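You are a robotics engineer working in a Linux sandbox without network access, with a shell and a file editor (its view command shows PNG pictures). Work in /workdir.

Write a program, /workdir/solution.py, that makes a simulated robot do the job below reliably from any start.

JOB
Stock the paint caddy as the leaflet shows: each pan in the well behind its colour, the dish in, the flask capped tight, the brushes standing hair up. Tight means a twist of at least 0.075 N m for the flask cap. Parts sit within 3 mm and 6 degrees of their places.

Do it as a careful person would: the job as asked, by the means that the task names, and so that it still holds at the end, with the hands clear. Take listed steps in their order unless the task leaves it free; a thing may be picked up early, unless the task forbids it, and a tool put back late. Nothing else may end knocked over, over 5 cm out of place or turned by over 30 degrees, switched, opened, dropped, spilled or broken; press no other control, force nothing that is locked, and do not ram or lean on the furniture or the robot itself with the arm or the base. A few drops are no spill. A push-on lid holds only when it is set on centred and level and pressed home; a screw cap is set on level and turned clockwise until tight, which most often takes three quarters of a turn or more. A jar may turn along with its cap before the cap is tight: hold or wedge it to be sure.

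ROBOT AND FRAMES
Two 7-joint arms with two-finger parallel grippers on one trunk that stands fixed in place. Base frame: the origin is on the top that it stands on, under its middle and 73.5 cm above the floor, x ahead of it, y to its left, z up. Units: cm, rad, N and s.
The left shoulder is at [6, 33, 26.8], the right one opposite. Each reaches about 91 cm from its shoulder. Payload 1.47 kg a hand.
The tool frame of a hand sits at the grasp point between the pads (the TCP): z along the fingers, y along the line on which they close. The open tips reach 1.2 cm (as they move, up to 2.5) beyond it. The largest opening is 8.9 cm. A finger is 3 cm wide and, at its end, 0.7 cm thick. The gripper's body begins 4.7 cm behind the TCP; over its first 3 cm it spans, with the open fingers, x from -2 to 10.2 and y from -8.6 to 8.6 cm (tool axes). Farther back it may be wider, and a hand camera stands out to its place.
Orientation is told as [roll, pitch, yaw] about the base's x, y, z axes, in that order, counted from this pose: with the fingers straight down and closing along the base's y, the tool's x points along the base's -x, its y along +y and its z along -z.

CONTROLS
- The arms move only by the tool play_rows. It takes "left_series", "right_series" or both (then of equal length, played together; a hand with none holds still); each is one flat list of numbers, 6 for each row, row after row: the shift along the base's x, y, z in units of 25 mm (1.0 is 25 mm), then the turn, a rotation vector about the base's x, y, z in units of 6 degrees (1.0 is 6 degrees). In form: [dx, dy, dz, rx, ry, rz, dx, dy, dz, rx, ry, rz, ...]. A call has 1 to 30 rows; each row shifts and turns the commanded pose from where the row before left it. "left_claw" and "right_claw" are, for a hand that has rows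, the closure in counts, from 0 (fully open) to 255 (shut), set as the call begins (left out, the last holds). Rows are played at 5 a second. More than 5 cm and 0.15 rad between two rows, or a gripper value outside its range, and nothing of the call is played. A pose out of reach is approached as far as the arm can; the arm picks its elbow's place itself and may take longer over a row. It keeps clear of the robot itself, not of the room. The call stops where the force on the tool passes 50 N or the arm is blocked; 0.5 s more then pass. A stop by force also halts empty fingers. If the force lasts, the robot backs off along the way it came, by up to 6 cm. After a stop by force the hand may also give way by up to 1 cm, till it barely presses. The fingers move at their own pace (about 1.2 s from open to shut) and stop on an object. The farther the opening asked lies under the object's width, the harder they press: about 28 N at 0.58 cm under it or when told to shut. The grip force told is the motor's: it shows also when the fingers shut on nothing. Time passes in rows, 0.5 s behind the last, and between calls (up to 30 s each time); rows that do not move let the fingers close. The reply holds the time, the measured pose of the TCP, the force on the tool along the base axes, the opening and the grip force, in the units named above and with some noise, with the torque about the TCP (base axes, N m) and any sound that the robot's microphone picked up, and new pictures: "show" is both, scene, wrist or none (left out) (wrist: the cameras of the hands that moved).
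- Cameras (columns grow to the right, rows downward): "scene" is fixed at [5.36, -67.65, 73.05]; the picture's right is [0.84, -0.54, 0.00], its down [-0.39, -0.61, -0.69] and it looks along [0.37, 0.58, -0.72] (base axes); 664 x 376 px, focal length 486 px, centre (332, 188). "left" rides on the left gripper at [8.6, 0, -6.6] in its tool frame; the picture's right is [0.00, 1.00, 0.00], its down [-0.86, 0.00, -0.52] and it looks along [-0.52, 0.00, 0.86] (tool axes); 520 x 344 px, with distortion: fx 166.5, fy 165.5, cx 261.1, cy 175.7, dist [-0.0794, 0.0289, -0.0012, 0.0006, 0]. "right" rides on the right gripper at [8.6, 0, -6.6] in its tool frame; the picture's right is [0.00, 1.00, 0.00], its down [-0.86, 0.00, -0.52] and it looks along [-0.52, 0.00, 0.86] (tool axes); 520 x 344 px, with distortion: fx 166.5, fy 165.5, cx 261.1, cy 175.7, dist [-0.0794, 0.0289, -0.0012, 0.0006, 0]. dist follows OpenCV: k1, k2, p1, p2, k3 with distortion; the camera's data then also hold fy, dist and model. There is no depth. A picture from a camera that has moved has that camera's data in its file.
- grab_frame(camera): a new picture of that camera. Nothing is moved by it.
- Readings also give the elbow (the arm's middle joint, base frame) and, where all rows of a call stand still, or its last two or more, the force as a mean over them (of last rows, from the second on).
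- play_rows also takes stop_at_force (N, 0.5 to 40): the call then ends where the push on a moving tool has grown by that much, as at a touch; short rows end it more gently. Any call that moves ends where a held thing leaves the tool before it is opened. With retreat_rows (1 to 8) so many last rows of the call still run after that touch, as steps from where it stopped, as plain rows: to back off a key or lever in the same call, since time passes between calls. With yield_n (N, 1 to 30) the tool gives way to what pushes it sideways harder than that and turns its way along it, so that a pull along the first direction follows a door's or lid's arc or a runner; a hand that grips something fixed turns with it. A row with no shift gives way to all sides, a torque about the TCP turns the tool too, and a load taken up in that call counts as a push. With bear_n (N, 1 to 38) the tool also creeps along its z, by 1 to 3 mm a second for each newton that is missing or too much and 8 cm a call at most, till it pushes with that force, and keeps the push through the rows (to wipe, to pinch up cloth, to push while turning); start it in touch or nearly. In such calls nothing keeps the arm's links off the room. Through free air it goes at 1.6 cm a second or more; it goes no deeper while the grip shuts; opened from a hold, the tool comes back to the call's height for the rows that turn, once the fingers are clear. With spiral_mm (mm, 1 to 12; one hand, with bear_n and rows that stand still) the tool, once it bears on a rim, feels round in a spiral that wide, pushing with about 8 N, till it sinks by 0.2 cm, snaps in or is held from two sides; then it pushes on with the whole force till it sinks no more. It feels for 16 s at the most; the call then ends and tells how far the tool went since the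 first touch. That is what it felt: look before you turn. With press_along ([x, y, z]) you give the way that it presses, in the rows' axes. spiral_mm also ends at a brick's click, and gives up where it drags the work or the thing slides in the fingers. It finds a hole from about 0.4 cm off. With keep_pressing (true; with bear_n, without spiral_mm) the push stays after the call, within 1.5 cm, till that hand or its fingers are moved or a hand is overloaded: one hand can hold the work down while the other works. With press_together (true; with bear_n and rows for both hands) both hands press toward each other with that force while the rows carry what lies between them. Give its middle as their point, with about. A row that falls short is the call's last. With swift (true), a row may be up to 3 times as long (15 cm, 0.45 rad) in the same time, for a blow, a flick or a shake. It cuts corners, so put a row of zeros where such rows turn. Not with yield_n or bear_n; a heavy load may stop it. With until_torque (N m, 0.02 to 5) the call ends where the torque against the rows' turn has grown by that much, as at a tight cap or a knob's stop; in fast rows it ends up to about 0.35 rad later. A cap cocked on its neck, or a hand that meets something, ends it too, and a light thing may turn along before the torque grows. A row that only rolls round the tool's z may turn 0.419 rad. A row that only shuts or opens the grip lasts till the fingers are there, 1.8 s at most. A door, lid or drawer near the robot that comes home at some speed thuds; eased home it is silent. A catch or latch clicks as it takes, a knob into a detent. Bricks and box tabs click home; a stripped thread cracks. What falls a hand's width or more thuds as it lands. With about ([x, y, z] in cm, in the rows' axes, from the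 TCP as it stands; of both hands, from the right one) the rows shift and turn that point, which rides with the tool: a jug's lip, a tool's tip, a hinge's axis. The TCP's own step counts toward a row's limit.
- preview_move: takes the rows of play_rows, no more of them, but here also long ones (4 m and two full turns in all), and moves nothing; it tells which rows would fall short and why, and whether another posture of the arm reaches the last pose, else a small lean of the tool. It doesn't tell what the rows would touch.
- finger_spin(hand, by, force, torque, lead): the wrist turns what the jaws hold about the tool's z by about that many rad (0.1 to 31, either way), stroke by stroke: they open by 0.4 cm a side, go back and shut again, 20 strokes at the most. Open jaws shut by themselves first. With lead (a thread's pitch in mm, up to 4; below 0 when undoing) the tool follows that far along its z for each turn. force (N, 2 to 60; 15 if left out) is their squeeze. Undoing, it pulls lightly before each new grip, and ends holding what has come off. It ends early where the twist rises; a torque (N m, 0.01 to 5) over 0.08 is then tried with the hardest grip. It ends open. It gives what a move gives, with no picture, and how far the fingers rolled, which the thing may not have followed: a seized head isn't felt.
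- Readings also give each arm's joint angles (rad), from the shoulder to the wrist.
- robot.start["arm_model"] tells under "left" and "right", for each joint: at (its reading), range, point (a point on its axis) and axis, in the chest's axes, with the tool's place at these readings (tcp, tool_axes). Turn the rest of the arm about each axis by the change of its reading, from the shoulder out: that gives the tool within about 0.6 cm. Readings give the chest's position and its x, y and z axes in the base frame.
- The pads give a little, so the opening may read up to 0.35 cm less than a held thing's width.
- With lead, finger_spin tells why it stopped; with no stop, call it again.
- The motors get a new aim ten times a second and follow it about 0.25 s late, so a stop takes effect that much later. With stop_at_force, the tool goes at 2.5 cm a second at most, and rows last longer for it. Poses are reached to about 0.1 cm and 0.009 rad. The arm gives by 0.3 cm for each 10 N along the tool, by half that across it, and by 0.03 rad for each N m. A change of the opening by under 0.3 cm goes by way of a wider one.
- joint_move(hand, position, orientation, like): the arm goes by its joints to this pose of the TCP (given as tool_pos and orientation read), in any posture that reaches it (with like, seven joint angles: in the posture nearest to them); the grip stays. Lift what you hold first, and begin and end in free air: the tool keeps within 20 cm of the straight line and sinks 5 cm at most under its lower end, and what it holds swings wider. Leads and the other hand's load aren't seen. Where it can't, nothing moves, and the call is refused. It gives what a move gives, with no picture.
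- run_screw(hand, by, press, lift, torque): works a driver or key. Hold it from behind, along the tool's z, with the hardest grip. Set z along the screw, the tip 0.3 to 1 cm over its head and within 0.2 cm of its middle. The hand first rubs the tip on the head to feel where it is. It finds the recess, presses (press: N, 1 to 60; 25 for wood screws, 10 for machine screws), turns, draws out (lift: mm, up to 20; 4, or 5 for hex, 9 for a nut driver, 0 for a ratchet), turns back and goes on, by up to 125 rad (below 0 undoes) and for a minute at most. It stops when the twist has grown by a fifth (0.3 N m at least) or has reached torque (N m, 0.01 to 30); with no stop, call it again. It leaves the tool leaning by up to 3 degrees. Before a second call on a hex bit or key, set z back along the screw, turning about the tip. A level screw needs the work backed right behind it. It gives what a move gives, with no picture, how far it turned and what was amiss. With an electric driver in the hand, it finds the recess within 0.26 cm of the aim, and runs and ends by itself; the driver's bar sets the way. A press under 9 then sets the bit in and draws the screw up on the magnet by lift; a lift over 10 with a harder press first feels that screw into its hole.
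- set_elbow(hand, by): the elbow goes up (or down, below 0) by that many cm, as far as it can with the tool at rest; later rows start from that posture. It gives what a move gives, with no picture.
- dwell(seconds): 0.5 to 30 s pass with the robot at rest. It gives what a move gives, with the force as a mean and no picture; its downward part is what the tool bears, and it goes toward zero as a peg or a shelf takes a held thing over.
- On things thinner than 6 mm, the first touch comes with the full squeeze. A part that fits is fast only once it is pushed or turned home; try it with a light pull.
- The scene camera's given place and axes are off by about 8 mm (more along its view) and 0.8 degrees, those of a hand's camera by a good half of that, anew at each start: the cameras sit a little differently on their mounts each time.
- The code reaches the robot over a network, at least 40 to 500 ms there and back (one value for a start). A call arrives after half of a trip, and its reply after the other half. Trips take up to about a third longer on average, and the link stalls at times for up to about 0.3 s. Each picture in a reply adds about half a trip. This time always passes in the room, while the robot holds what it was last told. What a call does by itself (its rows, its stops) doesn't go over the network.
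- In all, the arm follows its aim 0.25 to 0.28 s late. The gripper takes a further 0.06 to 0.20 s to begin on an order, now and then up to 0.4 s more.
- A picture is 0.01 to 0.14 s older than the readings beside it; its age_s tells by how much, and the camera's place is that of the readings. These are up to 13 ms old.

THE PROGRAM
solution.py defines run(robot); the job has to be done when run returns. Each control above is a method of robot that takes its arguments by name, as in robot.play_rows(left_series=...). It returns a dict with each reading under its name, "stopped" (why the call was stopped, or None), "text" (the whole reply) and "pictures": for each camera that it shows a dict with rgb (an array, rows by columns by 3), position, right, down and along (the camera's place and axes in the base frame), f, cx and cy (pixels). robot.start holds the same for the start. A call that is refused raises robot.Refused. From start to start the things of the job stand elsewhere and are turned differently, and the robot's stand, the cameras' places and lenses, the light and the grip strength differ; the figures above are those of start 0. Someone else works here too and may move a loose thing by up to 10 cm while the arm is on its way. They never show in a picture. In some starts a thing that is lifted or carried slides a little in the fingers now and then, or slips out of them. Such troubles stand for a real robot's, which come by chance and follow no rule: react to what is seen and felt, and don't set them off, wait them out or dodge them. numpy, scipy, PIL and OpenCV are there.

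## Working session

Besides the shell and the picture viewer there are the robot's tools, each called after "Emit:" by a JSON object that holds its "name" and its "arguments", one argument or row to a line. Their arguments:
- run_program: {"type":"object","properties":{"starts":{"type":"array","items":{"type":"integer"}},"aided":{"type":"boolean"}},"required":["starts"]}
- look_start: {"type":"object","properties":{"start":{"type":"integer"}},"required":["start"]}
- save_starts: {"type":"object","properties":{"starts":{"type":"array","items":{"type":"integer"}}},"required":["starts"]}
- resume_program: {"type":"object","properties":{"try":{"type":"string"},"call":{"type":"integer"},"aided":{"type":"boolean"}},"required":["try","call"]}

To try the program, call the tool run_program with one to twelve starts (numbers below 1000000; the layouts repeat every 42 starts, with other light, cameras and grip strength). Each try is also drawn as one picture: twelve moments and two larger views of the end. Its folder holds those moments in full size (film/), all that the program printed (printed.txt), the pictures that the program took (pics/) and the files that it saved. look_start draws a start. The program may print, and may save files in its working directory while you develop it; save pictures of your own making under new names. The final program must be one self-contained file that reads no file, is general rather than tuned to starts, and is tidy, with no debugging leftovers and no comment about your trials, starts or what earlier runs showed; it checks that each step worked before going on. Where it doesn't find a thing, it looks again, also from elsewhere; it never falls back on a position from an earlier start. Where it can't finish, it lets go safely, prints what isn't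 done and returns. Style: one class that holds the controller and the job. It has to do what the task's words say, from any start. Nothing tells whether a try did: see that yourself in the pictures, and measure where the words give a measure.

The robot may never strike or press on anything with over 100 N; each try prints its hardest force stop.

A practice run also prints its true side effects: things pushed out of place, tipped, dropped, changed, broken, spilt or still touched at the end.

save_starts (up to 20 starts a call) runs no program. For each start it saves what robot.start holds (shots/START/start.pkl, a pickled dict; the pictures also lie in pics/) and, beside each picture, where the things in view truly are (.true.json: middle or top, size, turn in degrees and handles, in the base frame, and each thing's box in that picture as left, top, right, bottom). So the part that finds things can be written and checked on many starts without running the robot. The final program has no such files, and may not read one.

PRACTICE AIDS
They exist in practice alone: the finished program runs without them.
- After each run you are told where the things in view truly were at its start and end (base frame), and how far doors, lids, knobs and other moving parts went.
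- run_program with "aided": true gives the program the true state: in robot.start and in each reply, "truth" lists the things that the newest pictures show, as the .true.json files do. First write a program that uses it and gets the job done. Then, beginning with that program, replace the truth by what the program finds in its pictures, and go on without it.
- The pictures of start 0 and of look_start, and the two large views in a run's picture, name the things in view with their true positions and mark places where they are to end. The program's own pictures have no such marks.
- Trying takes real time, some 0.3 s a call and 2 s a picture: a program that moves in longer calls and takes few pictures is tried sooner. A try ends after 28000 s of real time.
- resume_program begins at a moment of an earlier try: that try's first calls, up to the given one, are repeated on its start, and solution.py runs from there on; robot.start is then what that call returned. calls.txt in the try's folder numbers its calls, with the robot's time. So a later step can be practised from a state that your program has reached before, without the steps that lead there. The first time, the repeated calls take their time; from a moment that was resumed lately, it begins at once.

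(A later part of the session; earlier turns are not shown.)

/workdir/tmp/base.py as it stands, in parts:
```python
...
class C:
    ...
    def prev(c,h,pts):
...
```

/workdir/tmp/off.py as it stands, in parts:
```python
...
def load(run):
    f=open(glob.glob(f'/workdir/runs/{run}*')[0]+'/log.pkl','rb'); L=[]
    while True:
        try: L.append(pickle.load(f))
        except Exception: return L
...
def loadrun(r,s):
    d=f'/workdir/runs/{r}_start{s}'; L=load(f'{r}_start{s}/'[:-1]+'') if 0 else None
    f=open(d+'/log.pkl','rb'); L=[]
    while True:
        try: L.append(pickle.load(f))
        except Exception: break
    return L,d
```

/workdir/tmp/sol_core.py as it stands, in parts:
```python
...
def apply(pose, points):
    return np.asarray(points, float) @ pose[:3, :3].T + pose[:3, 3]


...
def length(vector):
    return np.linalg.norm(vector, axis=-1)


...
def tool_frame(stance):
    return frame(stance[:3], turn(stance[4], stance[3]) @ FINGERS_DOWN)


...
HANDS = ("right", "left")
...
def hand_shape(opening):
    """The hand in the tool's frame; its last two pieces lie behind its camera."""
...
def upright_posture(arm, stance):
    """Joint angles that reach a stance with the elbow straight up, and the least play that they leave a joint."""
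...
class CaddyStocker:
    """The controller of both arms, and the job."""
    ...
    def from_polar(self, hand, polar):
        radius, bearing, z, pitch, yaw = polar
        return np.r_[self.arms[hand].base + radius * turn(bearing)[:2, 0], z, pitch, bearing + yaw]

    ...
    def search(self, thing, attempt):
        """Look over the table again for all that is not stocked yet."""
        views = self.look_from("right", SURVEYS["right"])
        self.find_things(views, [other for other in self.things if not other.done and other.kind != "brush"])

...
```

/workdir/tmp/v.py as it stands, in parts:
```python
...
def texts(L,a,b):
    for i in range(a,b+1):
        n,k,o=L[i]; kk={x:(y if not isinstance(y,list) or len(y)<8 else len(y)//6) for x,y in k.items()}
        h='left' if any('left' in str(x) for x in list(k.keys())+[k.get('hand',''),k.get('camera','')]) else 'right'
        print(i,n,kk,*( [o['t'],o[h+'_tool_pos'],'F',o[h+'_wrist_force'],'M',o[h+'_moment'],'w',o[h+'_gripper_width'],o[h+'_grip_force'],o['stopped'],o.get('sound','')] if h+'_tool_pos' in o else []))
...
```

```bash
cd /workdir; cat > tmp/q15.py <<'E'
import pickle,re,sys,numpy as np,collections
RS,out=pickle.load(open(sys.argv[1]+'/prev.pkl','rb'))
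tab=collections.OrderedDict(); why=collections.Counter()
for b,o,y,p,z,rep in out:
    t=rep['text']; m=re.search(r'short: row (\d+)',t)
    if not m: s='  <7 '
    else:
        k=int(m.group(1)); w=re.search(r'\(row \d+: ([^;]*)',t).group(1); why[w]+=1
        s=('%4.1f'%(RS[k-3]) if k>2 else ' r%d '%k)+('b' if 'body' in w else 'j'+w[6] if 'joint' in w else '?')[-1]
    tab.setdefault((b,o,round(y,2)),[]).append(s)
print(' '*22,' '.join('%5.2f'%r[3] for r in out[:11]))
for k,v in tab.items(): print('%-22s'%str(tuple(map(float,k))),' '.join(v))
print(why)
for r in out[40:400:45]: print(r[:4],r[5]['text'][-330:])
E
python3 tmp/q15.py runs/017_start57
```

```text
                       -0.90 -0.70 -0.50 -0.30 -0.15  0.00  0.15  0.30  0.50  0.75  1.07
(0.6, 3.4, 0.0)         r1 4  r1 4  r1 4  r1 b  r2 b  r2 b  r2 b 14.7b 12.3b 10.2b 10.5b
(0.6, 3.4, 0.52)        r1 4  r1 4  r1 4  r2 b  r2 4  r2 4  r2 4 13.8b 12.0b 10.8b 11.1b
(0.6, 3.4, 1.05)        r2 b  r2 2  r2 4  r2 b  r2 2  r2 4  r2 4 13.54 11.1b 11.1b 11.4b
(0.6, 3.4, 1.57)       14.4b 14.7b  r2 b  r2 b  r2 b  r2 4  r2 4  r2 4 14.4b 13.5b 12.9b
(0.6, 3.4, 2.09)       11.1b 11.1b 12.0b 12.9b  r2 4  r2 4  r2 4  r2 4  r2 4  r2 b  r2 b
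(0.6, 3.4, 2.62)       11.1b 10.8b 10.8b 10.5b 14.14  r2 4  r2 4  r2 b  r2 4  r1 b  r1 4
(0.6, 3.4, 3.14)       10.2b  9.9b  9.6b  9.9b 13.8b  r2 4  r2 2  r2 4  r1 4  r1 4  r1 4
(0.6, 3.4, 3.67)       10.8b 10.5b 10.2b 10.8b 14.4b  r2 4  r2 4  r2 4  r1 4  r1 4  r1 4
(0.6, 3.4, 4.19)       11.1b 11.1b 10.8b 12.9b  r2 b  r2 4  r2 2  r2 b  r2 4  r2 b  r2 b
(0.6, 3.4, 4.71)       13.2b 13.8b 14.4b  r2 4  r2 4  r2 4  r2 b  r2 b  r2 b 14.4b 14.1b
(0.6, 3.4, 5.24)        r2 b  r2 b  r2 b  r2 4  r2 4  r2 4  r2 4 12.6b 12.0b 11.1b 11.1b
(0.6, 3.4, 5.76)        r1 4  r1 4  r2 4  r2 b  r2 b  r2 2 13.84 13.24 11.7b 10.8b 11.4b
(0.6, 3.4, 6.28)        r1 4  r1 4  r1 4  r2 4  r2 2  r2 b  r2 b 14.7b 12.3b 10.2b 10.5b
(-0.9, 3.4, 0.5)        r1 4  r1 4  r1 4  r2 b  r2 4  r2 4  r2 4 13.5b 12.0b 10.5b 11.1b
(-0.9, 3.4, 1.57)      12.9b 13.2b 13.5b  r2 4  r2 b  r2 4  r2 4  r2 4 14.4b 14.4b 14.1b
(-0.9, 3.4, 2.4)       10.5b 10.2b 10.2b 11.1b 14.7b  r2 4  r2 4  r2 4  r2 4  r2 4  r2 b
(-0.9, 3.4, 3.14)       9.9b  9.6b  9.3b  9.9b 13.54  r2 4  r2 2  r2 4  r1 4  r1 4  r1 4
(-0.9, 3.4, 3.9)       10.8b 10.5b 10.5b 11.7b 14.7b  r2 4  r2 2  r2 4  r2 4  r2 b  r2 b
(-0.9, 3.4, 4.7)       14.1b 14.4b 14.4b  r2 4  r2 4  r2 4  r2 b  r2 4 13.8b 13.2b 12.3b
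(-0.9, 3.4, 5.8)        r1 4  r1 4  r1 4  r2 4  r2 4  r2 4  r2 b 14.1b 12.3b  9.9b 10.5b
(0.0, 3.4, 0.5)         r1 4  r1 4  r1 4  r2 b  r2 4  r2 4  r2 4 14.1b 12.6b 11.1b 11.7b
(0.0, 3.4, 1.57)       14.4b 14.7b  r2 b  r2 4  r2 b  r2 4  r2 4  r2 b  r2 b 14.4b 14.1b
(0.0, 3.4, 2.4)        11.4b 11.1b 11.1b 11.4b 14.7b  r2 4  r2 4  r2 4  r2 4  r1 b  r2 b
(0.0, 3.4, 3.14)       10.2b  9.9b  9.9b 10.2b 13.8b  r2 4  r2 2  r2 4  r1 4  r1 4  r1 4
(0.0, 3.4, 3.9)        11.4b 11.1b 11.1b 11.4b 14.7b  r2 2  r2 2  r2 4  r2 4  r2 b  r2 b
(0.0, 3.4, 4.7)        14.1b 14.4b 15.0b  r2 4  r2 4  r2 4  r2 b  r2 4  r2 b 14.7b 14.1b
(0.0, 3.4, 5.8)         r1 4  r1 4  r1 4  r2 4  r2 4  r2 4  r2 b 14.1b 12.3b 11.1b 11.7b
(0.6, 8.8, 0.0)         r1 4  r1 4  r1 4  r1 b  r2 b  r2 b  r2 b 14.7b 12.3b  9.6b  9.0b
(0.6, 8.8, 0.52)        r1 4  r1 4  r1 4  r2 b  r2 4  r2 4  r2 4 13.8b 12.0b 10.8b 10.8b
(0.6, 8.8, 1.05)        r2 b  r2 2  r2 4  r2 b  r2 2  r2 4  r2 4 13.54 12.9b 13.2b 13.2b
(0.6, 8.8, 1.57)        r2 b  r2 b  r2 b  r2 b  r2 b  r2 4  r2 4  r2 b  r2 b 14.4b 13.8b
(0.6, 8.8, 2.09)       13.2b 13.2b 13.2b 13.5b  r2 4  r2 4  r2 4  r2 4  r2 4  r2 b  r2 b
(0.6, 8.8, 2.62)       11.7b 11.7b 11.7b 11.4b 14.14  r2 4  r2 4  r2 b  r2 4  r1 b  r1 4
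(0.6, 8.8, 3.14)        9.0b  9.0b  8.7b  9.9b 13.8b  r2 4  r2 2  r2 4  r1 4  r1 4  r1 4
(0.6, 8.8, 3.67)       10.8b 10.8b 10.5b 10.8b 14.4b  r2 4  r2 4  r2 4  r1 4  r1 4  r1 4
(0.6, 8.8, 4.19)       13.2b 13.2b 12.9b 12.9b  r2 4  r2 4  r2 2  r2 b  r2 4  r2 b  r2 b
(0.6, 8.8, 4.71)       14.1b  r2 b  r2 b  r2 b  r2 4  r2 4  r2 b  r2 b  r2 b  r2 b 15.0b
(0.6, 8.8, 5.24)        r2 b  r2 b  r2 b  r2 4  r2 4  r2 4  r2 4 13.5b 13.5b 13.5b 13.5b
(0.6, 8.8, 5.76)        r1 b  r1 4  r2 4  r2 b  r2 b  r2 2 13.84 13.24 11.7b 12.0b 11.7b
(0.6, 8.8, 6.28)        r1 4  r1 4  r1 4  r2 4  r2 2  r2 b  r2 b 14.7b 12.3b  9.6b  9.0b
Counter({"the arm would meet the robot's body": 251, 'joint 4 at its end (1 is at the shoulder)': 164, 'joint 2, 4 at its end (1 is at the shoulder)': 17, 'joint 4, 7 at its end (1 is at the shoulder)': 8})
(0.6, 3.4, np.float64(1.5707999999999998), 0.3) right hand would fall short: row 2, 3, 4, 5, 6, 7, 8, 9, 10, 11, 12, 13, 14, 15, 16, 17, 18, 19, 20, 21, 22, 23, 24, 25, 26, 27, 28 (row 2: joint 4 at its end (1 is at the shoulder); short by 1.0 cm and 0.0 rad; no clear posture reaches the last pose from here)
(0.6, 3.4, np.float64(3.6651999999999996), 0.5) right hand would fall short: row 1, 2, 3, 4, 5, 6, 7, 8, 9, 10, 11, 12, 13, 14, 15, 16, 17, 18, 19, 20, 21, 22, 23, 24, 25, 26, 27, 28 (row 1: joint 4 at its end (1 is at the shoulder); short by 1.6 cm and 0.105 rad; no clear posture reaches the last pose from here)
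(0.6, 3.4, np.float64(5.7596), 0.75) right hand would fall short: row 17, 18, 19, 20, 21, 22, 23, 24, 25, 26, 27, 28 (row 17: the arm would meet the robot's body; short by 0.6 cm and 0.0 rad; no clear posture reaches the last pose from here)
(-0.9, 3.4, 2.4, 1.07) right hand would fall short: row 2, 3, 4, 5, 6, 7, 8, 9, 10, 11, 12, 13, 14, 15, 16, 17, 18, 19, 20, 21, 22, 23, 24, 25, 26, 27, 28 (row 2: the arm would meet the robot's body; short by 10.6 cm and 0.0 rad; no clear posture reaches the last pose from here)
(0.0, 3.4, 0.5, -0.9) right hand would fall short: row 1, 2, 3, 4, 5, 6, 7, 8, 9, 10, 11, 12, 13, 14, 15, 16, 17, 18, 19, 20, 21, 22, 23, 24, 25, 26, 27, 28 (row 1: joint 4 at its end (1 is at the shoulder); short by 3.4 cm and 0.436 rad; no clear posture reaches the last pose from here)
(0.0, 3.4, 3.9, -0.7) right hand would fall short: row 16, 17, 18, 19, 20, 21, 22, 23, 24, 25, 26, 27, 28 (row 16: the arm would meet the robot's body; short by 0.6 cm and 0.0 rad; no clear posture reaches the last pose from here)
(0.6, 8.8, np.float64(0.5236), -0.5) right hand would fall short: row 1, 2, 3, 4, 5, 6, 7, 8, 9, 10, 11, 12, 13, 14, 15, 16, 17, 18, 19, 20, 21, 22, 23, 24, 25, 26, 27, 28 (row 1: joint 4 at its end (1 is at the shoulder); short by 1.6 cm and 0.105 rad; no clear posture reaches the last pose from here)
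(0.6, 8.8, np.float64(2.618), -0.3) right hand would fall short: row 15, 16, 17, 18, 19, 20, 21, 22, 23, 24, 25, 26, 27, 28 (row 15: the arm would meet the robot's body; short by 0.5 cm and 0.0 rad; no clear posture reaches the last pose from here)
```

```bash
cd /workdir/tmp; cat > q16.py <<'E'
from off import *
import re
RS,out=pickle.load(open('../runs/017_start57/prev.pkl','rb'))
L=pickle.load(open('../shots/15/start.pkl','rb'))
class R: start=L; Refused=Exception
c=CaddyStocker(R); base=c.arms['right'].base; print(base)
rows=[]
for b,o,y,p,z,rep in out:
    t=rep['text']; m=re.search(r'short: row (\d+)',t); k=int(m.group(1))
    if k<=2 or 'body' not in t: continue
    short=float(re.search(r'short by ([\d.]+) cm',t).group(1)); r=RS[k-2]+short
    st=c.from_polar('right',(r,b,z,p,y)); h=hand_shape(o); P=apply(tool_frame(st),np.vstack([h.points,h.corners])); pc=np.r_[h.piece,np.concatenate([[i]*len(x) for i,x in enumerate(h.piece_corners)])]
    rad=length(P[:,:2]-base); ang,play=upright_posture(c.arms['right'],st)
    s=''
    for i in ((0,3),(1,4),(2,5),(6,),(7,),(8,)):
        q=np.isin(pc,i); j=rad[q].argmin(); s+=' %5.1f@%4.1f'%(rad[q][j],P[q][j,2])
    print('%4.1f %3.1f %4.2f %5.2f r %4.1f |'%(b,o,y,p,r),s,'j4 %.2f play %.2f'%(ang[3],play))
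E
python3 q16.py | awk 'NR==1 || NR%2==0' | head -100
```

```text
[  6. -33.]
 0.6 3.4 0.00  0.30 r 14.8 |   12.7@ 1.3  13.0@ 2.2  13.9@ 5.1  14.1@ 8.0   6.6@11.5  14.2@11.2 j4 3.10 play -0.09
 0.6 3.4 0.00  0.75 r 10.2 |    7.6@ 2.4   8.3@ 3.2  10.3@ 5.3  11.7@ 7.8   6.5@14.3  13.1@10.7 j4 2.89 play -0.09
 0.6 3.4 0.52  0.30 r 14.1 |   11.0@ 1.3  11.1@ 2.2  11.8@ 5.1  11.6@ 8.0   6.2@11.5  11.7@11.2 j4 3.15 play 0.01
 0.6 3.4 0.52  0.75 r 10.8 |    7.2@ 2.4   7.7@ 3.2   9.5@ 5.3  10.8@ 7.8   6.4@14.3  12.3@10.7 j4 2.90 play -0.01
 0.6 3.4 1.05  0.50 r 11.2 |    7.9@ 1.8   7.7@ 2.7   7.5@ 8.1   7.3@ 8.1   7.3@15.7   7.8@11.2 j4 3.16 play -0.00
 0.6 3.4 1.05  1.07 r 11.6 |    8.1@ 3.0   8.1@ 3.5   9.3@ 4.9   9.9@ 6.8   9.6@14.5  11.8@ 9.0 j4 2.72 play -0.02
 0.6 3.4 1.57 -0.70 r 14.7 |   12.3@ 1.3  11.8@ 1.3   8.7@ 8.0   9.4@ 9.4  14.5@ 9.2   9.5@10.8 j4 3.07 play 0.09
 0.6 3.4 1.57  0.75 r 13.8 |   11.4@ 1.3  10.9@ 5.3   7.8@ 7.9   8.6@ 8.1  11.4@16.2   8.8@10.7 j4 3.05 play 0.10
 0.6 3.4 2.09 -0.90 r 11.4 |    7.9@ 2.7   7.9@ 3.3   8.8@ 5.8   9.1@ 7.4  16.2@ 7.4  10.6@10.0 j4 2.86 play 0.30
 0.6 3.4 2.09 -0.50 r 12.2 |    8.9@ 1.8   8.7@ 2.7   8.3@ 8.4   8.3@ 8.1  14.9@10.6   8.7@11.2 j4 3.13 play 0.03
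 0.6 3.4 2.62 -0.90 r 11.2 |    7.5@ 2.7   8.1@ 3.3  10.2@ 5.2  11.8@ 7.4  18.7@ 7.4  13.7@10.0 j4 2.77 play 0.39
 0.6 3.4 2.62 -0.50 r 10.8 |    7.4@ 1.8   7.7@ 2.7   9.0@ 5.3   9.6@ 8.1  15.9@10.6  10.3@11.2 j4 3.10 play 0.06
 0.6 3.4 3.14 -0.90 r 10.4 |    7.7@ 2.7   8.5@ 3.3  10.8@ 5.2  12.5@ 7.4  19.1@ 7.4  14.4@10.0 j4 2.76 play 0.40
 0.6 3.4 3.14 -0.50 r  9.9 |    7.6@ 1.8   8.0@ 2.7   9.4@ 5.3  10.2@ 8.1  16.2@10.6  10.9@11.2 j4 3.10 play 0.06
 0.6 3.4 3.14 -0.15 r 14.1 |   12.3@ 0.8  12.5@ 1.8  12.9@ 4.8  12.7@ 7.7  17.5@12.1  12.3@10.9 j4 3.26 play -0.10
 0.6 3.4 3.67 -0.70 r 10.7 |    7.1@ 2.3   7.6@ 3.1   9.3@ 5.4  10.5@ 7.9  17.2@ 9.2  11.8@10.8 j4 2.94 play 0.22
 0.6 3.4 3.67 -0.30 r 10.9 |    7.8@ 1.3   8.0@ 2.2   8.7@ 5.1   8.7@ 8.0  14.5@11.6   8.8@11.2 j4 3.26 play -0.10
 0.6 3.4 4.19 -0.90 r 11.4 |    7.9@ 2.7   7.9@ 3.3   8.8@ 5.8   9.1@ 7.4  16.2@ 7.4  10.6@10.0 j4 2.86 play 0.30
 0.6 3.4 4.19 -0.50 r 11.1 |    7.8@ 1.8   7.6@ 2.7   7.4@ 8.1   7.2@ 8.1  13.9@10.6   7.7@11.2 j4 3.16 play -0.00
 0.6 3.4 4.71 -0.90 r 13.5 |   11.1@ 0.9  10.6@ 5.0   7.8@ 7.4   8.5@ 7.4  14.1@ 7.4   8.9@10.0 j4 2.96 play 0.20
 0.6 3.4 4.71 -0.50 r 14.4 |   12.0@ 0.5  11.5@ 5.1   8.2@ 8.4   8.8@10.8  13.6@10.6   9.0@11.2 j4 3.20 play -0.05
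 0.6 3.4 4.71  1.07 r 14.3 |   11.9@ 0.8  11.4@ 0.9   8.8@ 6.6   9.4@ 6.8  11.9@14.5  10.2@ 9.0 j4 2.82 play -0.01
 0.6 3.4 5.24  0.50 r 12.2 |    8.9@ 1.8   8.7@ 2.7   8.3@ 8.4   8.3@ 8.1   8.2@12.9   8.7@11.2 j4 3.13 play 0.03
 0.6 3.4 5.24  1.07 r 11.3 |    7.8@ 3.0   7.8@ 3.5   9.0@ 4.9   9.6@ 6.8   9.3@14.5  11.6@ 9.0 j4 2.73 play -0.03
 0.6 3.4 5.76  0.75 r 11.1 |    7.5@ 2.4   8.0@ 3.2   9.8@ 5.3  11.1@ 7.8   6.7@14.3  12.5@10.7 j4 2.89 play -0.00
 0.6 3.4 6.28  0.30 r 14.9 |   12.8@ 1.3  13.1@ 2.2  14.0@ 5.1  14.2@ 8.0   6.7@11.5  14.3@11.2 j4 3.10 play -0.09
 0.6 3.4 6.28  0.75 r 10.2 |    7.6@ 2.4   8.3@ 3.2  10.3@ 5.3  11.7@ 7.8   6.5@14.3  13.1@10.7 j4 2.89 play -0.09
-0.9 3.4 0.50  0.30 r 13.6 |   10.5@ 1.3  10.7@ 2.2  11.4@ 5.1  11.3@ 8.0   5.6@11.5  11.3@11.2 j4 3.17 play -0.01
-0.9 3.4 0.50  0.75 r 10.6 |    7.0@ 2.4   7.5@ 3.2   9.4@ 5.3  10.8@ 7.8   6.2@14.3  12.2@10.7 j4 2.90 play -0.01
-0.9 3.4 1.57 -0.90 r 12.9 |   10.5@ 0.9  10.0@ 5.0   7.2@ 7.4   7.9@ 7.4  13.6@ 7.4   8.4@10.0 j4 2.97 play 0.19
-0.9 3.4 1.57 -0.50 r 13.8 |   11.4@ 0.5  10.9@ 5.1   7.6@ 8.4   8.2@10.8  13.0@10.6   8.4@11.2 j4 3.22 play -0.06
-0.9 3.4 1.57  0.75 r 14.4 |   12.0@ 1.3  11.5@ 5.3   8.4@ 7.9   9.2@ 8.7  12.0@16.2   9.4@10.7 j4 3.04 play 0.12
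-0.9 3.4 2.40 -0.90 r 10.7 |    6.9@ 2.7   7.2@ 3.3   9.0@ 5.2  10.2@ 7.4  17.3@ 7.4  12.0@10.0 j4 2.81 play 0.34
-0.9 3.4 2.40 -0.50 r 10.3 |    6.8@ 1.8   6.9@ 2.7   7.9@ 5.3   8.0@ 8.1  14.6@10.6   8.7@11.2 j4 3.14 play 0.02
-0.9 3.4 2.40 -0.15 r 14.8 |   11.8@ 0.8  11.6@ 1.8  10.8@ 8.2  10.6@ 7.7  16.2@12.1  10.1@10.9 j4 3.27 play -0.11
-0.9 3.4 3.14 -0.70 r  9.7 |    7.1@ 2.3   7.8@ 3.1   9.7@ 5.4  10.9@ 7.9  17.4@ 9.2  12.2@10.8 j4 2.94 play 0.22
-0.9 3.4 3.14 -0.30 r 10.1 |    8.1@ 1.3   8.4@ 2.2   9.2@ 5.1   9.4@ 8.0  14.8@11.6   9.5@11.2 j4 3.27 play -0.11
-0.9 3.4 3.90 -0.70 r 10.7 |    7.0@ 2.3   7.2@ 3.1   8.6@ 5.4   9.2@ 7.9  16.2@ 9.2  10.5@10.8 j4 2.97 play 0.19
-0.9 3.4 3.90 -0.30 r 11.8 |    8.5@ 1.3   8.5@ 2.2   8.7@ 7.0   8.3@ 8.0  14.5@11.6   8.3@11.2 j4 3.25 play -0.09
-0.9 3.4 4.70 -0.90 r 14.2 |   11.7@ 0.9  11.3@ 0.9   8.5@ 7.4   9.2@ 7.4  14.8@ 7.4   9.7@10.0 j4 2.94 play 0.22
-0.9 3.4 4.70 -0.50 r 14.5 |   12.0@ 0.5  11.6@ 5.1   8.3@ 8.4   8.9@10.8  13.7@10.6   9.1@11.2 j4 3.20 play -0.04
-0.9 3.4 4.70  0.75 r 13.4 |   10.9@ 1.0  10.5@ 1.0   7.4@ 7.9   8.2@ 8.7  11.0@16.2   8.4@10.7 j4 3.07 play 0.09
-0.9 3.4 5.80  0.30 r 14.4 |   11.4@ 1.3  11.5@ 2.2  12.2@ 5.1  12.1@ 8.0   6.3@11.5  12.2@11.2 j4 3.14 play 0.02
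-0.9 3.4 5.80  0.75 r 10.0 |    6.4@ 2.4   7.0@ 3.2   8.9@ 5.3  10.3@ 7.8   5.6@14.3  11.8@10.7 j4 2.92 play -0.02
 0.0 3.4 0.50  0.30 r 14.3 |   11.2@ 1.3  11.4@ 2.2  12.1@ 5.1  11.9@ 8.0   6.2@11.5  12.0@11.2 j4 3.14 play 0.02
 0.0 3.4 0.50  0.75 r 11.2 |    7.6@ 2.4   8.1@ 3.2  10.0@ 5.3  11.3@ 7.8   6.8@14.3  12.7@10.7 j4 2.88 play -0.01
 0.0 3.4 1.57 -0.90 r 14.4 |   12.0@ 0.9  11.5@ 5.0   8.6@ 7.4   9.3@ 7.4  14.8@ 7.4   9.8@10.0 j4 2.94 play 0.22
 0.0 3.4 1.57  0.75 r 14.6 |   12.2@ 1.3  11.7@ 5.3   8.6@ 7.9   9.4@ 8.7  12.2@16.2   9.6@10.7 j4 3.04 play 0.12
 0.0 3.4 2.40 -0.90 r 11.6 |    7.8@ 2.7   8.1@ 3.3   9.9@ 5.2  11.0@ 7.4  18.1@ 7.4  12.8@10.0 j4 2.79 play 0.37
 0.0 3.4 2.40 -0.50 r 11.2 |    7.7@ 1.8   7.8@ 2.7   8.8@ 5.3   8.8@ 8.1  15.5@10.6   9.5@11.2 j4 3.11 play 0.05
 0.0 3.4 2.40 -0.15 r 14.8 |   11.8@ 0.8  11.6@ 1.8  10.8@ 8.2  10.6@ 7.7  16.2@12.1  10.1@10.9 j4 3.27 play -0.11
 0.0 3.4 3.14 -0.70 r 10.1 |    7.5@ 2.3   8.2@ 3.1  10.1@ 5.4  11.3@ 7.9  17.8@ 9.2  12.6@10.8 j4 2.93 play 0.23
 0.0 3.4 3.14 -0.30 r 10.3 |    8.3@ 1.3   8.6@ 2.2   9.4@ 5.1   9.6@ 8.0  15.0@11.6   9.7@11.2 j4 3.26 play -0.10
 0.0 3.4 3.90 -0.90 r 11.6 |    7.8@ 2.7   8.1@ 3.3   9.9@ 5.2  10.9@ 7.4  18.0@ 7.4  12.7@10.0 j4 2.79 play 0.37
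 0.0 3.4 3.90 -0.50 r 11.3 |    7.8@ 1.8   7.8@ 2.7   8.8@ 5.6   8.8@ 8.1  15.5@10.6   9.4@11.2 j4 3.11 play 0.05
 0.0 3.4 3.90 -0.15 r 14.7 |   11.6@ 0.8  11.5@ 1.8  10.6@ 8.2  10.4@ 7.7  16.0@12.1  10.0@10.9 j4 3.27 play -0.11
 0.0 3.4 4.70 -0.70 r 14.6 |   12.1@ 0.7  11.7@ 5.4   8.6@ 8.0   9.4@ 8.8  14.5@ 9.2   9.5@10.8 j4 3.06 play 0.09
 0.0 3.4 4.70  0.75 r 14.7 |   12.2@ 1.0  11.8@ 5.1   8.7@ 7.9   9.4@ 8.7  12.3@16.2   9.6@10.7 j4 3.04 play 0.12
 0.0 3.4 5.80  0.30 r 14.2 |   11.2@ 1.3  11.3@ 2.2  12.0@ 5.1  11.9@ 8.0   6.1@11.5  12.0@11.2 j4 3.14 play 0.01
 0.0 3.4 5.80  0.75 r 11.2 |    7.6@ 2.4   8.1@ 3.2  10.0@ 5.3  11.4@ 7.8   6.8@14.3  12.8@10.7 j4 2.88 play -0.01
 0.6 8.8 0.00  0.30 r 14.9 |   13.8@ 2.4  14.1@ 3.4  14.9@ 6.2  14.2@ 8.0   6.7@11.5  14.3@11.2 j4 3.10 play -0.09
 0.6 8.8 0.00  0.75 r  9.8 |    9.0@ 3.3   9.6@ 4.0  11.4@ 6.2  11.3@ 7.8   6.1@14.3  12.7@10.7 j4 2.90 play -0.09
 0.6 8.8 0.52  0.30 r 14.0 |   10.4@ 2.4  10.7@ 3.4  11.5@ 6.2  11.5@ 8.0   6.1@11.5  11.6@11.2 j4 3.15 play 0.00
 0.6 8.8 0.52  0.75 r 10.9 |    7.5@ 3.3   8.1@ 4.0  10.2@ 6.2  10.9@ 7.8   6.5@14.3  12.4@10.7 j4 2.89 play -0.01
 0.6 8.8 1.05  0.50 r 13.1 |    7.7@ 2.9   7.7@ 3.7   8.3@ 7.7   9.1@ 8.1   8.9@13.1   9.5@11.2 j4 3.10 play 0.06
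 0.6 8.8 1.05  1.07 r 13.2 |    7.9@ 3.6   8.1@ 4.1   9.9@ 5.5  11.3@ 6.8  11.2@14.5  13.2@ 9.0 j4 2.68 play -0.01
 0.6 8.8 1.57  1.07 r 14.0 |    8.9@ 2.4   8.4@ 2.4   6.9@ 7.2   9.2@ 6.8  11.6@14.5   9.9@ 9.0 j4 2.83 play -0.01
 0.6 8.8 2.09 -0.70 r 13.5 |    8.1@ 3.2   8.1@ 4.0   9.3@ 6.3  10.2@ 7.9  17.1@ 9.2  11.2@10.8 j4 2.94 play 0.21
 0.6 8.8 2.09 -0.30 r 13.5 |    8.2@ 2.4   8.0@ 3.4   7.6@ 9.6   8.8@ 8.0  14.8@11.6   8.7@11.2 j4 3.24 play -0.08
 0.6 8.8 2.62 -0.70 r 11.9 |    8.4@ 3.2   9.0@ 4.0  10.9@ 6.3  11.6@ 7.9  18.3@ 9.2  12.9@10.8 j4 2.90 play 0.26
 0.6 8.8 2.62 -0.30 r 11.6 |    8.2@ 2.4   8.5@ 3.4   9.4@ 6.2   9.4@ 8.0  15.2@11.6   9.4@11.2 j4 3.24 play -0.08
 0.6 8.8 3.14 -0.70 r  9.2 |    8.4@ 3.2   9.0@ 4.0  10.7@ 6.3  10.4@ 7.9  16.9@ 9.2  11.7@10.8 j4 2.96 play 0.20
 0.6 8.8 3.14 -0.30 r 10.2 |    9.4@ 2.4   9.7@ 3.4  10.5@ 7.1   9.5@ 8.0  14.9@11.6   9.6@11.2 j4 3.26 play -0.10
 0.6 8.8 3.67 -0.90 r 10.9 |    7.5@ 3.5   8.3@ 4.1  10.6@ 6.0  11.6@ 7.4  18.4@ 7.4  13.4@10.0 j4 2.78 play 0.38
 0.6 8.8 3.67 -0.50 r 10.6 |    7.2@ 2.9   7.7@ 3.7   9.1@ 6.4   9.4@ 8.1  15.8@10.6  10.1@11.2 j4 3.10 play 0.06
 0.6 8.8 3.67 -0.15 r 14.5 |   11.0@ 2.0  11.1@ 3.0  11.5@ 6.0  11.3@ 7.7  16.7@12.1  10.9@10.9 j4 3.26 play -0.11
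 0.6 8.8 4.19 -0.70 r 13.2 |    7.8@ 3.2   7.9@ 4.0   9.0@ 6.3   9.9@ 7.9  16.9@ 9.2  10.9@10.8 j4 2.95 play 0.21
 0.6 8.8 4.19 -0.30 r 13.2 |    7.9@ 2.4   7.7@ 3.4   7.4@ 9.6   8.5@ 8.0  14.5@11.6   8.4@11.2 j4 3.25 play -0.09
 0.6 8.8 4.71  1.07 r 15.2 |   10.1@ 2.4   9.6@ 2.4   7.8@ 7.2  10.3@ 6.8  12.8@14.5  11.0@ 9.0 j4 2.81 play -0.00
 0.6 8.8 5.24  0.50 r 13.5 |    8.1@ 2.9   8.1@ 3.7   8.6@ 7.7   9.5@ 8.1   9.3@13.1   9.9@11.2 j4 3.09 play 0.07
 0.6 8.8 5.24  1.07 r 13.5 |    8.2@ 3.6   8.4@ 4.1  10.2@ 5.5  11.5@ 6.8  11.5@14.5  13.4@ 9.0 j4 2.67 play -0.01
 0.6 8.8 5.76  0.75 r 12.0 |    8.5@ 3.3   9.1@ 4.0  11.1@ 6.2  11.9@ 7.8   7.6@14.3  13.3@10.7 j4 2.86 play 0.00
 0.6 8.8 6.28  0.30 r 14.9 |   13.8@ 2.4  14.1@ 3.4  14.9@ 6.2  14.2@ 8.0   6.7@11.5  14.3@11.2 j4 3.10 play -0.09
 0.6 8.8 6.28  0.75 r  9.6 |    8.8@ 3.3   9.4@ 4.0  11.2@ 6.2  11.1@ 7.8   5.9@14.3  12.5@10.7 j4 2.91 play -0.09
```

```bash
cd /workdir/tmp; cat > q17.py <<'E'
from v import *
import os
for d in sorted(glob.glob('../runs/0*_start*')):
    if not os.path.exists(d+'/log.pkl'): continue
    r,s=os.path.basename(d).split('_start')
    if len(sys.argv)>1 and r<sys.argv[1]: continue
    try: L,_=loadrun(r,s)
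    except Exception: continue
    if len(L)<60: continue
    prev={}; out=[]; firstgrip=None
    for i,(n,k,o) in enumerate(L):
        if firstgrip is None and (k.get('right_claw')==255 or k.get('left_claw')==255): firstgrip=i
        if 'left_tool_pos' not in o: continue
        tools=[np.array(o[h+'_tool_pos']) for h in HANDS]
        for t in o.get('truth') or []:
            if 'centre' not in t: continue
            c=np.array(t['centre']); p=prev.get(t['name'])
            if p is not None and length(c-p[0])>1.0 and abs(c[2]-p[0][2])<0.2 and min(length(c-x) for x in tools)>6 and min(length(p[0]-x) for x in p[2])>6:
                out.append('%s %d-%d d %.1f yaw %+.0f tool %.0f'%(t['name'],p[1],i,length(c-p[0]),t['yaw']-p[3],min(length(c-x) for x in tools)))
            prev[t['name']]=(c,i,tools,t['yaw'])
    print(r,s,len(L),'first grip',firstgrip,out[:6])
E
python3 q17.py
```

```text
010 0 102 first grip 38 []
012 2 531 first grip 78 []
015 0 392 first grip 81 []
015 12 404 first grip 78 []
015 19 385 first grip 78 []
015 23 410 first grip 79 []
015 5 736 first grip 77 []
015 7 428 first grip 101 []
016 43 503 first grip 78 ['orange paint pan 152-153 d 9.8 yaw +4 tool 13']
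016 47 511 first grip 75 []
016 54 95 first grip 76 ['paint caddy 72-73 d 3.0 yaw +2 tool 20']
016 57 654 first grip 79 []
016 67 520 first grip 78 []
016 74 495 first grip 127 []
```

```bash
cd /workdir/tmp; python3 - <<'E'
from v import *
L,d=loadrun('016','47')
prev=None
for i,(n,k,o) in enumerate(L):
    for t in o.get('truth') or []:
        if 'yellow' in t['name'] and t['centre']!=prev and i<215: print(i,o.get('t'),t['name'],t['centre'],t['yaw'],o.get('right_tool_pos')); prev=t['centre']
texts(L,88,111)
E
grep -h -E "LOST|SOUND|STOP" ../runs/01[2-6]*/printed.txt | cut -c1-200 | head -40
```

```text
0 0.0 yellow paint pan [33.9, -57.0, 0.7] -68.0 [6.84, -73.04, 35.44]
109 222.0 yellow paint pan [34.6, -61.6, 0.7] -72.0 [31.22, -64.34, 4.12]
118 240.0 yellow paint pan [34.5, -61.6, 0.7] -72.0 [31.44, -65.05, 7.16]
212 455.4 yellow paint pan [34.5, -61.5, 8.1] -72.0 [34.22, -60.71, 10.9]
213 458.5 yellow paint pan [27.0, -20.6, 8.2] 94.0 [27.05, -21.49, 11.03]
214 461.0 yellow paint pan [24.0, -22.3, 8.2] 94.0 [24.0, -23.12, 11.03]
88 play_rows {'right_series': 2} 181.4 [29.79, -36.41, 11.17] F [-0.2, 0.4, -0.1] M [0.0, 0.0, 0.0] w 2.8 0.0 None 
89 play_rows {'right_series': 2, 'right_claw': 123} 183.3 [29.77, -36.37, 11.17] F [-0.3, 0.2, -0.6] M [-0.02, 0.0, 0.02] w 4.6 0.1 None 
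90 joint_move {'hand': 'right', 'position': [45.12133514886339, -62.2374887615745, 11.0], 'orientation': [0.0, -0.5, 1.938868367305317], 'like': [-0.7445524899278946, 0.5468911242610025, 0.0, 1.6289823252400453, 0.2155501384963557, 1.4245148379640158, 0.37637046232551796]} 185.8 [45.1, -62.29, 11.01] F [0.6, 0.4, -0.5] M [-0.03, -0.01, 0.01] w 4.6 0.0 None 
91 play_rows {'right_series': 2, 'stop_at_force': 10} 188.5 [45.13, -62.18, 6.53] F [-0.2, -0.4, -0.3] M [0.03, 0.02, 0.02] w 4.6 0.1 None 
92 grab_frame {'camera': 'right'}
93 play_rows {'right_series': 2, 'stop_at_force': 6} 191.8 [44.53, -60.7, 3.46] F [0.6, 0.6, -1.1] M [-0.03, 0.02, 0.01] w 4.6 0.1 None 
94 play_rows {'right_series': 2, 'right_claw': 255} 193.8 [44.52, -60.8, 3.48] F [0.0, 0.3, 0.0] M [0.02, 0.01, -0.01] w 3.21 23.6 None 
95 grab_frame {'camera': 'right'}
96 play_rows {'right_series': 4} 196.7 [44.64, -60.62, 10.93] F [0.4, -0.1, -0.2] M [-0.01, 0.02, 0.0] w 3.21 23.5 None 
97 joint_move {'hand': 'right', 'position': [31.110203152146035, -64.19087744916773, 11.0], 'orientation': [0.0, -0.49886346436598145, 2.094395102393184], 'like': [-0.9265370885348557, 0.3171205713939117, 0.0, 1.97468162275147, 0.05913263835108391, 1.3457593302511883, 0.09295954591757516]} 198.4 [31.1, -64.17, 11.0] F [-0.1, -0.1, 0.0] M [-0.03, 0.02, 0.01] w 3.21 23.9 None 
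98 play_rows {'right_series': 3, 'stop_at_force': 10} 201.8 [31.12, -64.15, 4.95] F [-0.1, 0.4, -0.7] M [-0.03, 0.01, 0.01] w 3.21 24.0 None 
99 grab_frame {'camera': 'right'}
100 play_rows {'right_series': [-0.0017612114868214234, -0.0015781969424665475, -0.3994881298819138, -0.020494723866617506, -0.015700710728088072, -0.00107670222084772], 'stop_at_force': 10} 204.1 [31.07, -64.12, 4.01] F [-0.1, -0.6, -0.7] M [0.02, 0.01, -0.04] w 3.21 24.2 None 
101 play_rows {'right_series': 5, 'stop_at_force': 3} 206.0 [31.1, -64.19, 3.52] F [1.1, 0.3, 0.4] M [0.03, 0.03, -0.02] w 3.21 23.7 stopped in row 4 (right hand): the force on the tool changed by as much as was asked; the commanded pose now lies on the row's line, as far along as the tool got 
102 play_rows {'right_series': 2, 'right_claw': 140} 207.8 [31.06, -64.17, 3.51] F [0.3, 0.1, 0.4] M [0.0, 0.02, 0.0] w 4.0 0.0 None 
103 play_rows {'right_series': 2} 209.3 [31.92, -65.47, 6.52] F [0.4, -0.5, -0.9] M [0.01, -0.03, 0.03] w 4.0 0.0 None 
104 play_rows {'right_series': 3} 212.8 [31.99, -65.55, 11.11] F [-0.3, -0.7, -0.2] M [-0.02, 0.02, 0.0] w 4.0 0.1 None 
105 play_rows {'right_series': 2, 'right_claw': 123} 214.4 [32.0, -65.55, 11.08] F [-0.3, -0.6, 0.8] M [-0.02, -0.02, 0.02] w 4.6 0.1 None 
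106 joint_move {'hand': 'right', 'position': [31.908377909411584, -65.56196627486483, 11.0], 'orientation': [0.0, -0.5, 2.095620427750929], 'like': [-0.9297821691163096, 0.3666419486835492, 0.0, 1.9001167973724897, 0.05677543242695446, 1.3723520946317467, 0.09078468910652582]} 215.6 [31.88, -65.52, 10.96] F [-0.4, 0.3, 0.1] M [-0.03, -0.01, 0.0] w 4.6 0.0 None 
107 play_rows {'right_series': 2, 'stop_at_force': 10} 218.3 [31.83, -65.47, 6.68] F [0.4, 0.5, -0.2] M [0.02, 0.02, 0.01] w 4.6 0.0 None 
108 grab_frame {'camera': 'right'}
109 play_rows {'right_series': 2, 'stop_at_force': 6} 222.0 [31.22, -64.34, 4.12] F [0.0, -0.5, 1.6] M [0.02, 0.0, 0.01] w 4.6 0.0 stopped in row 2 (right hand): the force on the tool changed by as much as was asked; the commanded pose now lies on the row's line, as far along as the tool got 
110 play_rows {'right_series': 2, 'right_claw': 123} 223.4 [31.22, -64.34, 4.11] F [0.3, 0.1, 1.3] M [0.05, 0.02, 0.0] w 4.6 0.0 None 
111 play_rows {'right_series': 2} 224.8 [32.03, -65.84, 7.16] F [0.1, 0.4, -0.6] M [0.04, -0.01, -0.02] w 4.6 0.1 None 
[332 576s]   again cap LOST [ 27.94 -13.08   8.32] d [0. 0.] sc -0.01 miss 1.11 []
   STOP 194 play_rows stopped in row 2 (right hand): the arm was blocked (arm near the robot's body); the commanded pose is now the measured one
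   STOP 244 play_rows stopped in row 2 (right hand): the arm was blocked (arm near the robot's body); the commanded pose is now the measured one
[189 315s]   again grey pan LOST [ 16.99 -30.43   0.71] d [0. 0.] sc 0.24 miss 0.20 [([17.0, -30.3, 0.7], -78.0, 0)]
[240 519s]   again black pan LOST [ 19.71 -36.82   5.02] d [0. 0.] sc 0.07 miss 0.53 [([20.7, -37.8, 3.5], -55.0, 0)]
[323 661s]   again black pan LOST [43.65 -1.06  0.72] d [0. 0.] sc 0.00 miss 0.07 [([20.7, -37.8, 3.5], -55.0, 0)]
[362 732s]   again black pan LOST [43.66 -1.08  0.72] d [0. 0.] sc 0.06 miss 0.11 [([20.7, -37.8, 3.5], -55.0, 0)]
[401 800s]   again black pan LOST [43.65 -1.08  0.72] d [0. 0.] sc 0.06 miss 0.12 [([20.7, -37.8, 3.5], -55.0, 0)]
   STOP 319 joint_move stopped (right hand): the held thing left the tool; the commanded pose is now the measured one
[154 302s]   again orange pan LOST [ 11.64 -25.78   0.71] d [0. 0.] sc 0.02 miss 1.13 []
[178 388s]   again yellow pan LOST [ 33.9  -57.02   0.72] d [0. 0.] sc 0.04 miss 1.23 [([34.5, -61.6, 0.7], -72.0, 0)]
   STOP 446 play_rows stopped in row 2 (right hand): the held thing left the tool; the commanded pose is now the measured one
[170 351s]   again red pan LOST [ 41.62 -31.89   0.72] d [0. 0.] sc 0.03 miss 1.10 [([36.1, -27.3, 0.7], -88.0, 0)]
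```

```bash
cd /workdir; grep -l "STOP 446" runs/016*/printed.txt; grep -B6 -A40 "STOP 446" runs/016*/printed.txt -h | grep -v "^\.\.\." | cut -c1-230; grep -A12 "red pan LOST" runs/016_start74/printed.txt | cut -c1-200
```

```text
runs/016_start57/printed.txt
[436 832s]   placed dish True 1 off 0.20 lean 0.4 sc 0.61 seat [ 19.49 -13.19   3.04] [([19.4, -13.1, 3.1], -13.0, 0)]
[436 832s] PLAN flask ('right', array([43.94,  0.74,  4.58,  0.  ,  3.88]), 3.4, np.float64(4.8), '') dt 0.2
[441 838s]   again flask ok [38.48 -3.43  3.09] d [-0.01  0.01] sc 0.42 miss 0.21 [([38.5, -3.4, 3.1], -95.0, 0)]
[444 842s]   hold A [0.06 0.  ] -0.1 deg sc 0.32 ('true-est', array([-0.19, -0.05,  0.17]), 0)
[445 844s]   travel FAILED right [ 27.05 -13.95   8.79   0.    -1.68] [38.54 -3.41 11.04 -0.   -1.66] None None
[445 844s]   put FAILED w 1.53 None
   STOP 446 play_rows stopped in row 2 (right hand): the held thing left the tool; the commanded pose is now the measured one
[470 871s] SEARCH flask (0,) last [38.59 -3.38  7.15] -> (array([38.75, -3.35,  3.09]), (-4.8, 'tilt', 0.0)) False [([38.7, -3.3, 3.1], -95.0, 0)] dt 3.3
[470 871s] PLAN flask ('right', array([44.2 ,  0.74,  4.58,  0.  ,  5.46]), 3.4, np.float64(4.8), '') dt 0.2
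[475 885s]   again flask ok [38.74 -3.32  3.09] d [-0.02  0.03] sc 0.46 miss 0.17 [([38.7, -3.3, 3.1], -95.0, 0)]
[478 889s]   hold A [0.19 0.  ] 0.2 deg sc 0.40 ('true-est', array([-0.24,  0.04,  0.16]), 0)
[482 895s]   hold B [-0.   -0.57] -0.5 deg sc 0.37 ('true-est', array([-0.23, -0.  ,  0.18]), 1)
[486 916s]   lower True err [-0.02 -0.02 -0.05] pitch 0.00 SPIRAL 
[489 919s]   caddy True (array([23.97, -4.36,  0.  ]), -95.7)
[489 919s]   placed flask True 1 off 0.08 lean 0.4 sc 0.41 seat [ 27.14 -13.82   4.29] [([27.1, -13.8, 4.3], 174.0, 0)]
[514 952s] SEARCH cap (0,) last None -> None False [] dt 2.4
[538 981s] SEARCH cap (1,) last None -> None False [] dt 2.6
[562 1008s] SEARCH cap (2,) last None -> (array([45.83,  7.17,  0.7 ]), (1.2, 'tilt', 0.0)) False [] dt 2.6
[562 1008s] PLAN cap ('right', array([56.58,  0.79,  2.62,  0.  ,  6.04]), 2.85, np.float64(4.3), '') dt 0.3
[570 1029s]   again cap ok [45.74  7.19  0.7 ] d [-0.09  0.02] sc 0.53 miss 0.32 []
[573 1033s]   hold A [0.07 0.  ] -0.1 deg sc 0.42 
[576 1039s]   hold B [-0.   0.1] 0.0 deg sc 0.36 
[578 1042s]   lower True err [0.01 0.08 0.1 ] pitch 0.00  he force on the tool changed by as muc
[582 1127s]   tighten True the twist at the wrist rose to the torque asked for 0.157 2 [ 27.1  -13.82   9.05]
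[584 1128s]   placed cap True 1 off 0.14 lean 0.5 sc 0.56 seat [ 27.08 -13.9    7.  ] []
[584 1128s] PLAN black brush ('left', array([29.95, -0.41,  3.82, -0.5 ,  3.22]), 1.1, np.float64(2.5), '') dt 0.4
[592 1146s]   again black brush ok [34.75 20.79  1.87] d [-0.02  0.09] sc 0.55 miss 0.17 []
[595 1150s]   hold A [ 0.1  -0.04] 0.4 deg sc 0.52 
[599 1160s]   hold B [0.01 0.05] -0.1 deg sc 0.27 
[599 1160s]   caddy True (array([23.84, -4.4 ,  0.  ]), -95.4)
[603 1181s]   lower False err [-0.16 -0.16  1.54] pitch 1.07 SPIRAL 
[606 1183s]   hold B [ 0.01 -0.24] -0.1 deg sc 0.34 
[610 1204s]   lower True err [ 0.25 -0.29  0.55] pitch 1.07 SPIRAL  sank and bears again, or is held from
[614 1207s]   placed black brush False 1 off 0.95 lean 3.2 sc 0.63 seat [29.38 -6.43  8.6 ] []
[614 1207s] PLAN blue brush ('left', array([31.27, -0.64,  3.78, -0.5 ,  3.44]), 0.9, np.float64(2.3), '') dt 0.4
[619 1220s]   again blue brush ok [32.41 13.99  1.83] d [-0.02  0.01] sc 0.60 miss 0.17 []
[622 1224s]   hold A [-0.03 -0.02] 0.2 deg sc 0.57 
[626 1234s]   hold B [0.02 0.05] -0.2 deg sc 0.44 
[628 1238s]   lower True err [ 0.03 -0.01  0.17] pitch 1.07  he force on the tool changed by as muc
[632 1242s]   placed blue brush False 1 off 0.94 lean 3.2 sc 0.61 seat [29.95 -0.45  8.6 ] []
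[632 1242s] PLAN red brush ('left', array([30.36, -0.52,  3.72, -0.5 ,  3.32]), 0.7, np.float64(2.1), '') dt 0.4
[637 1255s]   again red brush ok [33.66 17.43  1.78] d [0.07 0.  ] sc 0.57 miss 0.20 [([33.5, 17.4, 1.8], -109.0, 90)]
[640 1258s]   hold A [-0.08 -0.01] 0.1 deg sc 0.56 ('true-est', array([ 0.21, -0.04, -0.12]), 90)
[644 1269s]   hold B [0.03 0.02] -0.3 deg sc 0.42 ('true-est', array([-0.04,  0.02, -0.23]), 0)
[646 1273s]   lower True err [0.03 0.06 0.18] pitch 1.07  he force on the tool changed by as muc
[650 1277s]   placed red brush True 1 off 0.30 lean 1.2 sc 0.57 seat [30.52  5.52  8.6 ] [([30.6, 5.6, 8.6], -170.0, 0)]
Not done: the orange pan is not in its place.
[170 351s]   again red pan LOST [ 41.62 -31.89   0.72] d [0. 0.] sc 0.03 miss 1.10 [([36.1, -27.3, 0.7], -88.0, 0)]
[170 351s]   pick FAILED w 4.54 [ 41.63 -31.86   6.72] None
[195 386s] SEARCH red pan (0,) last [ 41.62 -31.89   0.72] -> (array([ 36.14, -27.38,   0.71]), (91.1, 'tilt', 0.0)) False [([36.1, -27.3, 0.7], -88.0, 0)] dt 4.6
[195 386s] PLAN red pan ('right', array([30.65,  0.18,  3.17,  0.  ,  1.41]), 3.2, np.float64(4.6), '') dt 0.4
[200 398s]   again red pan ok [ 36.04 -27.32   0.71] d [-0.09  0.06] sc 0.59 miss 0.19 [([36.1, -27.3, 0.7], -88.0, 0)]
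[203 402s]   hold A [ 0.03 -0.  ] 0.1 deg sc 0.50 ('true-est', array([ 0.03,  0.01, -0.  ]), 0)
[207 410s]   hold B [ 0.   -0.02] -0.0 deg sc 0.49 ('true-est', array([-0.1 ,  0.04,  0.03]), 0)
[210 414s]   lower True err [ 0.05  0.1  -0.04] pitch -0.00 press 
[213 418s]   placed red pan True 1 off 0.15 lean 0.7 sc 0.48 seat [27.12 -8.16  2.92] [([27.2, -8.1, 2.9], 77.0, 0)]
[213 418s] PLAN orange pan ('right', array([10.69, -1.19,  3.59, -0.5 ,  2.97]), 3.2, np.float64(4.6), '') dt 0.8
[219 434s]   again orange pan ok [  9.97 -42.74   0.72] d [0.06 0.04] sc 0.51 miss 0.13 [([10.0, -42.6, 0.7], -78.0, 0)]
[222 438s]   hold A [ 0.03 -0.  ] -0.1 deg sc 0.46 ('true-est', array([0.14, 0.01, 0.02]), 0)
[226 447s]   hold B [ 0.   -0.03] 0.1 deg sc 0.42 ('true-est', array([ 0.12, -0.03,  0.01]), 0)
```

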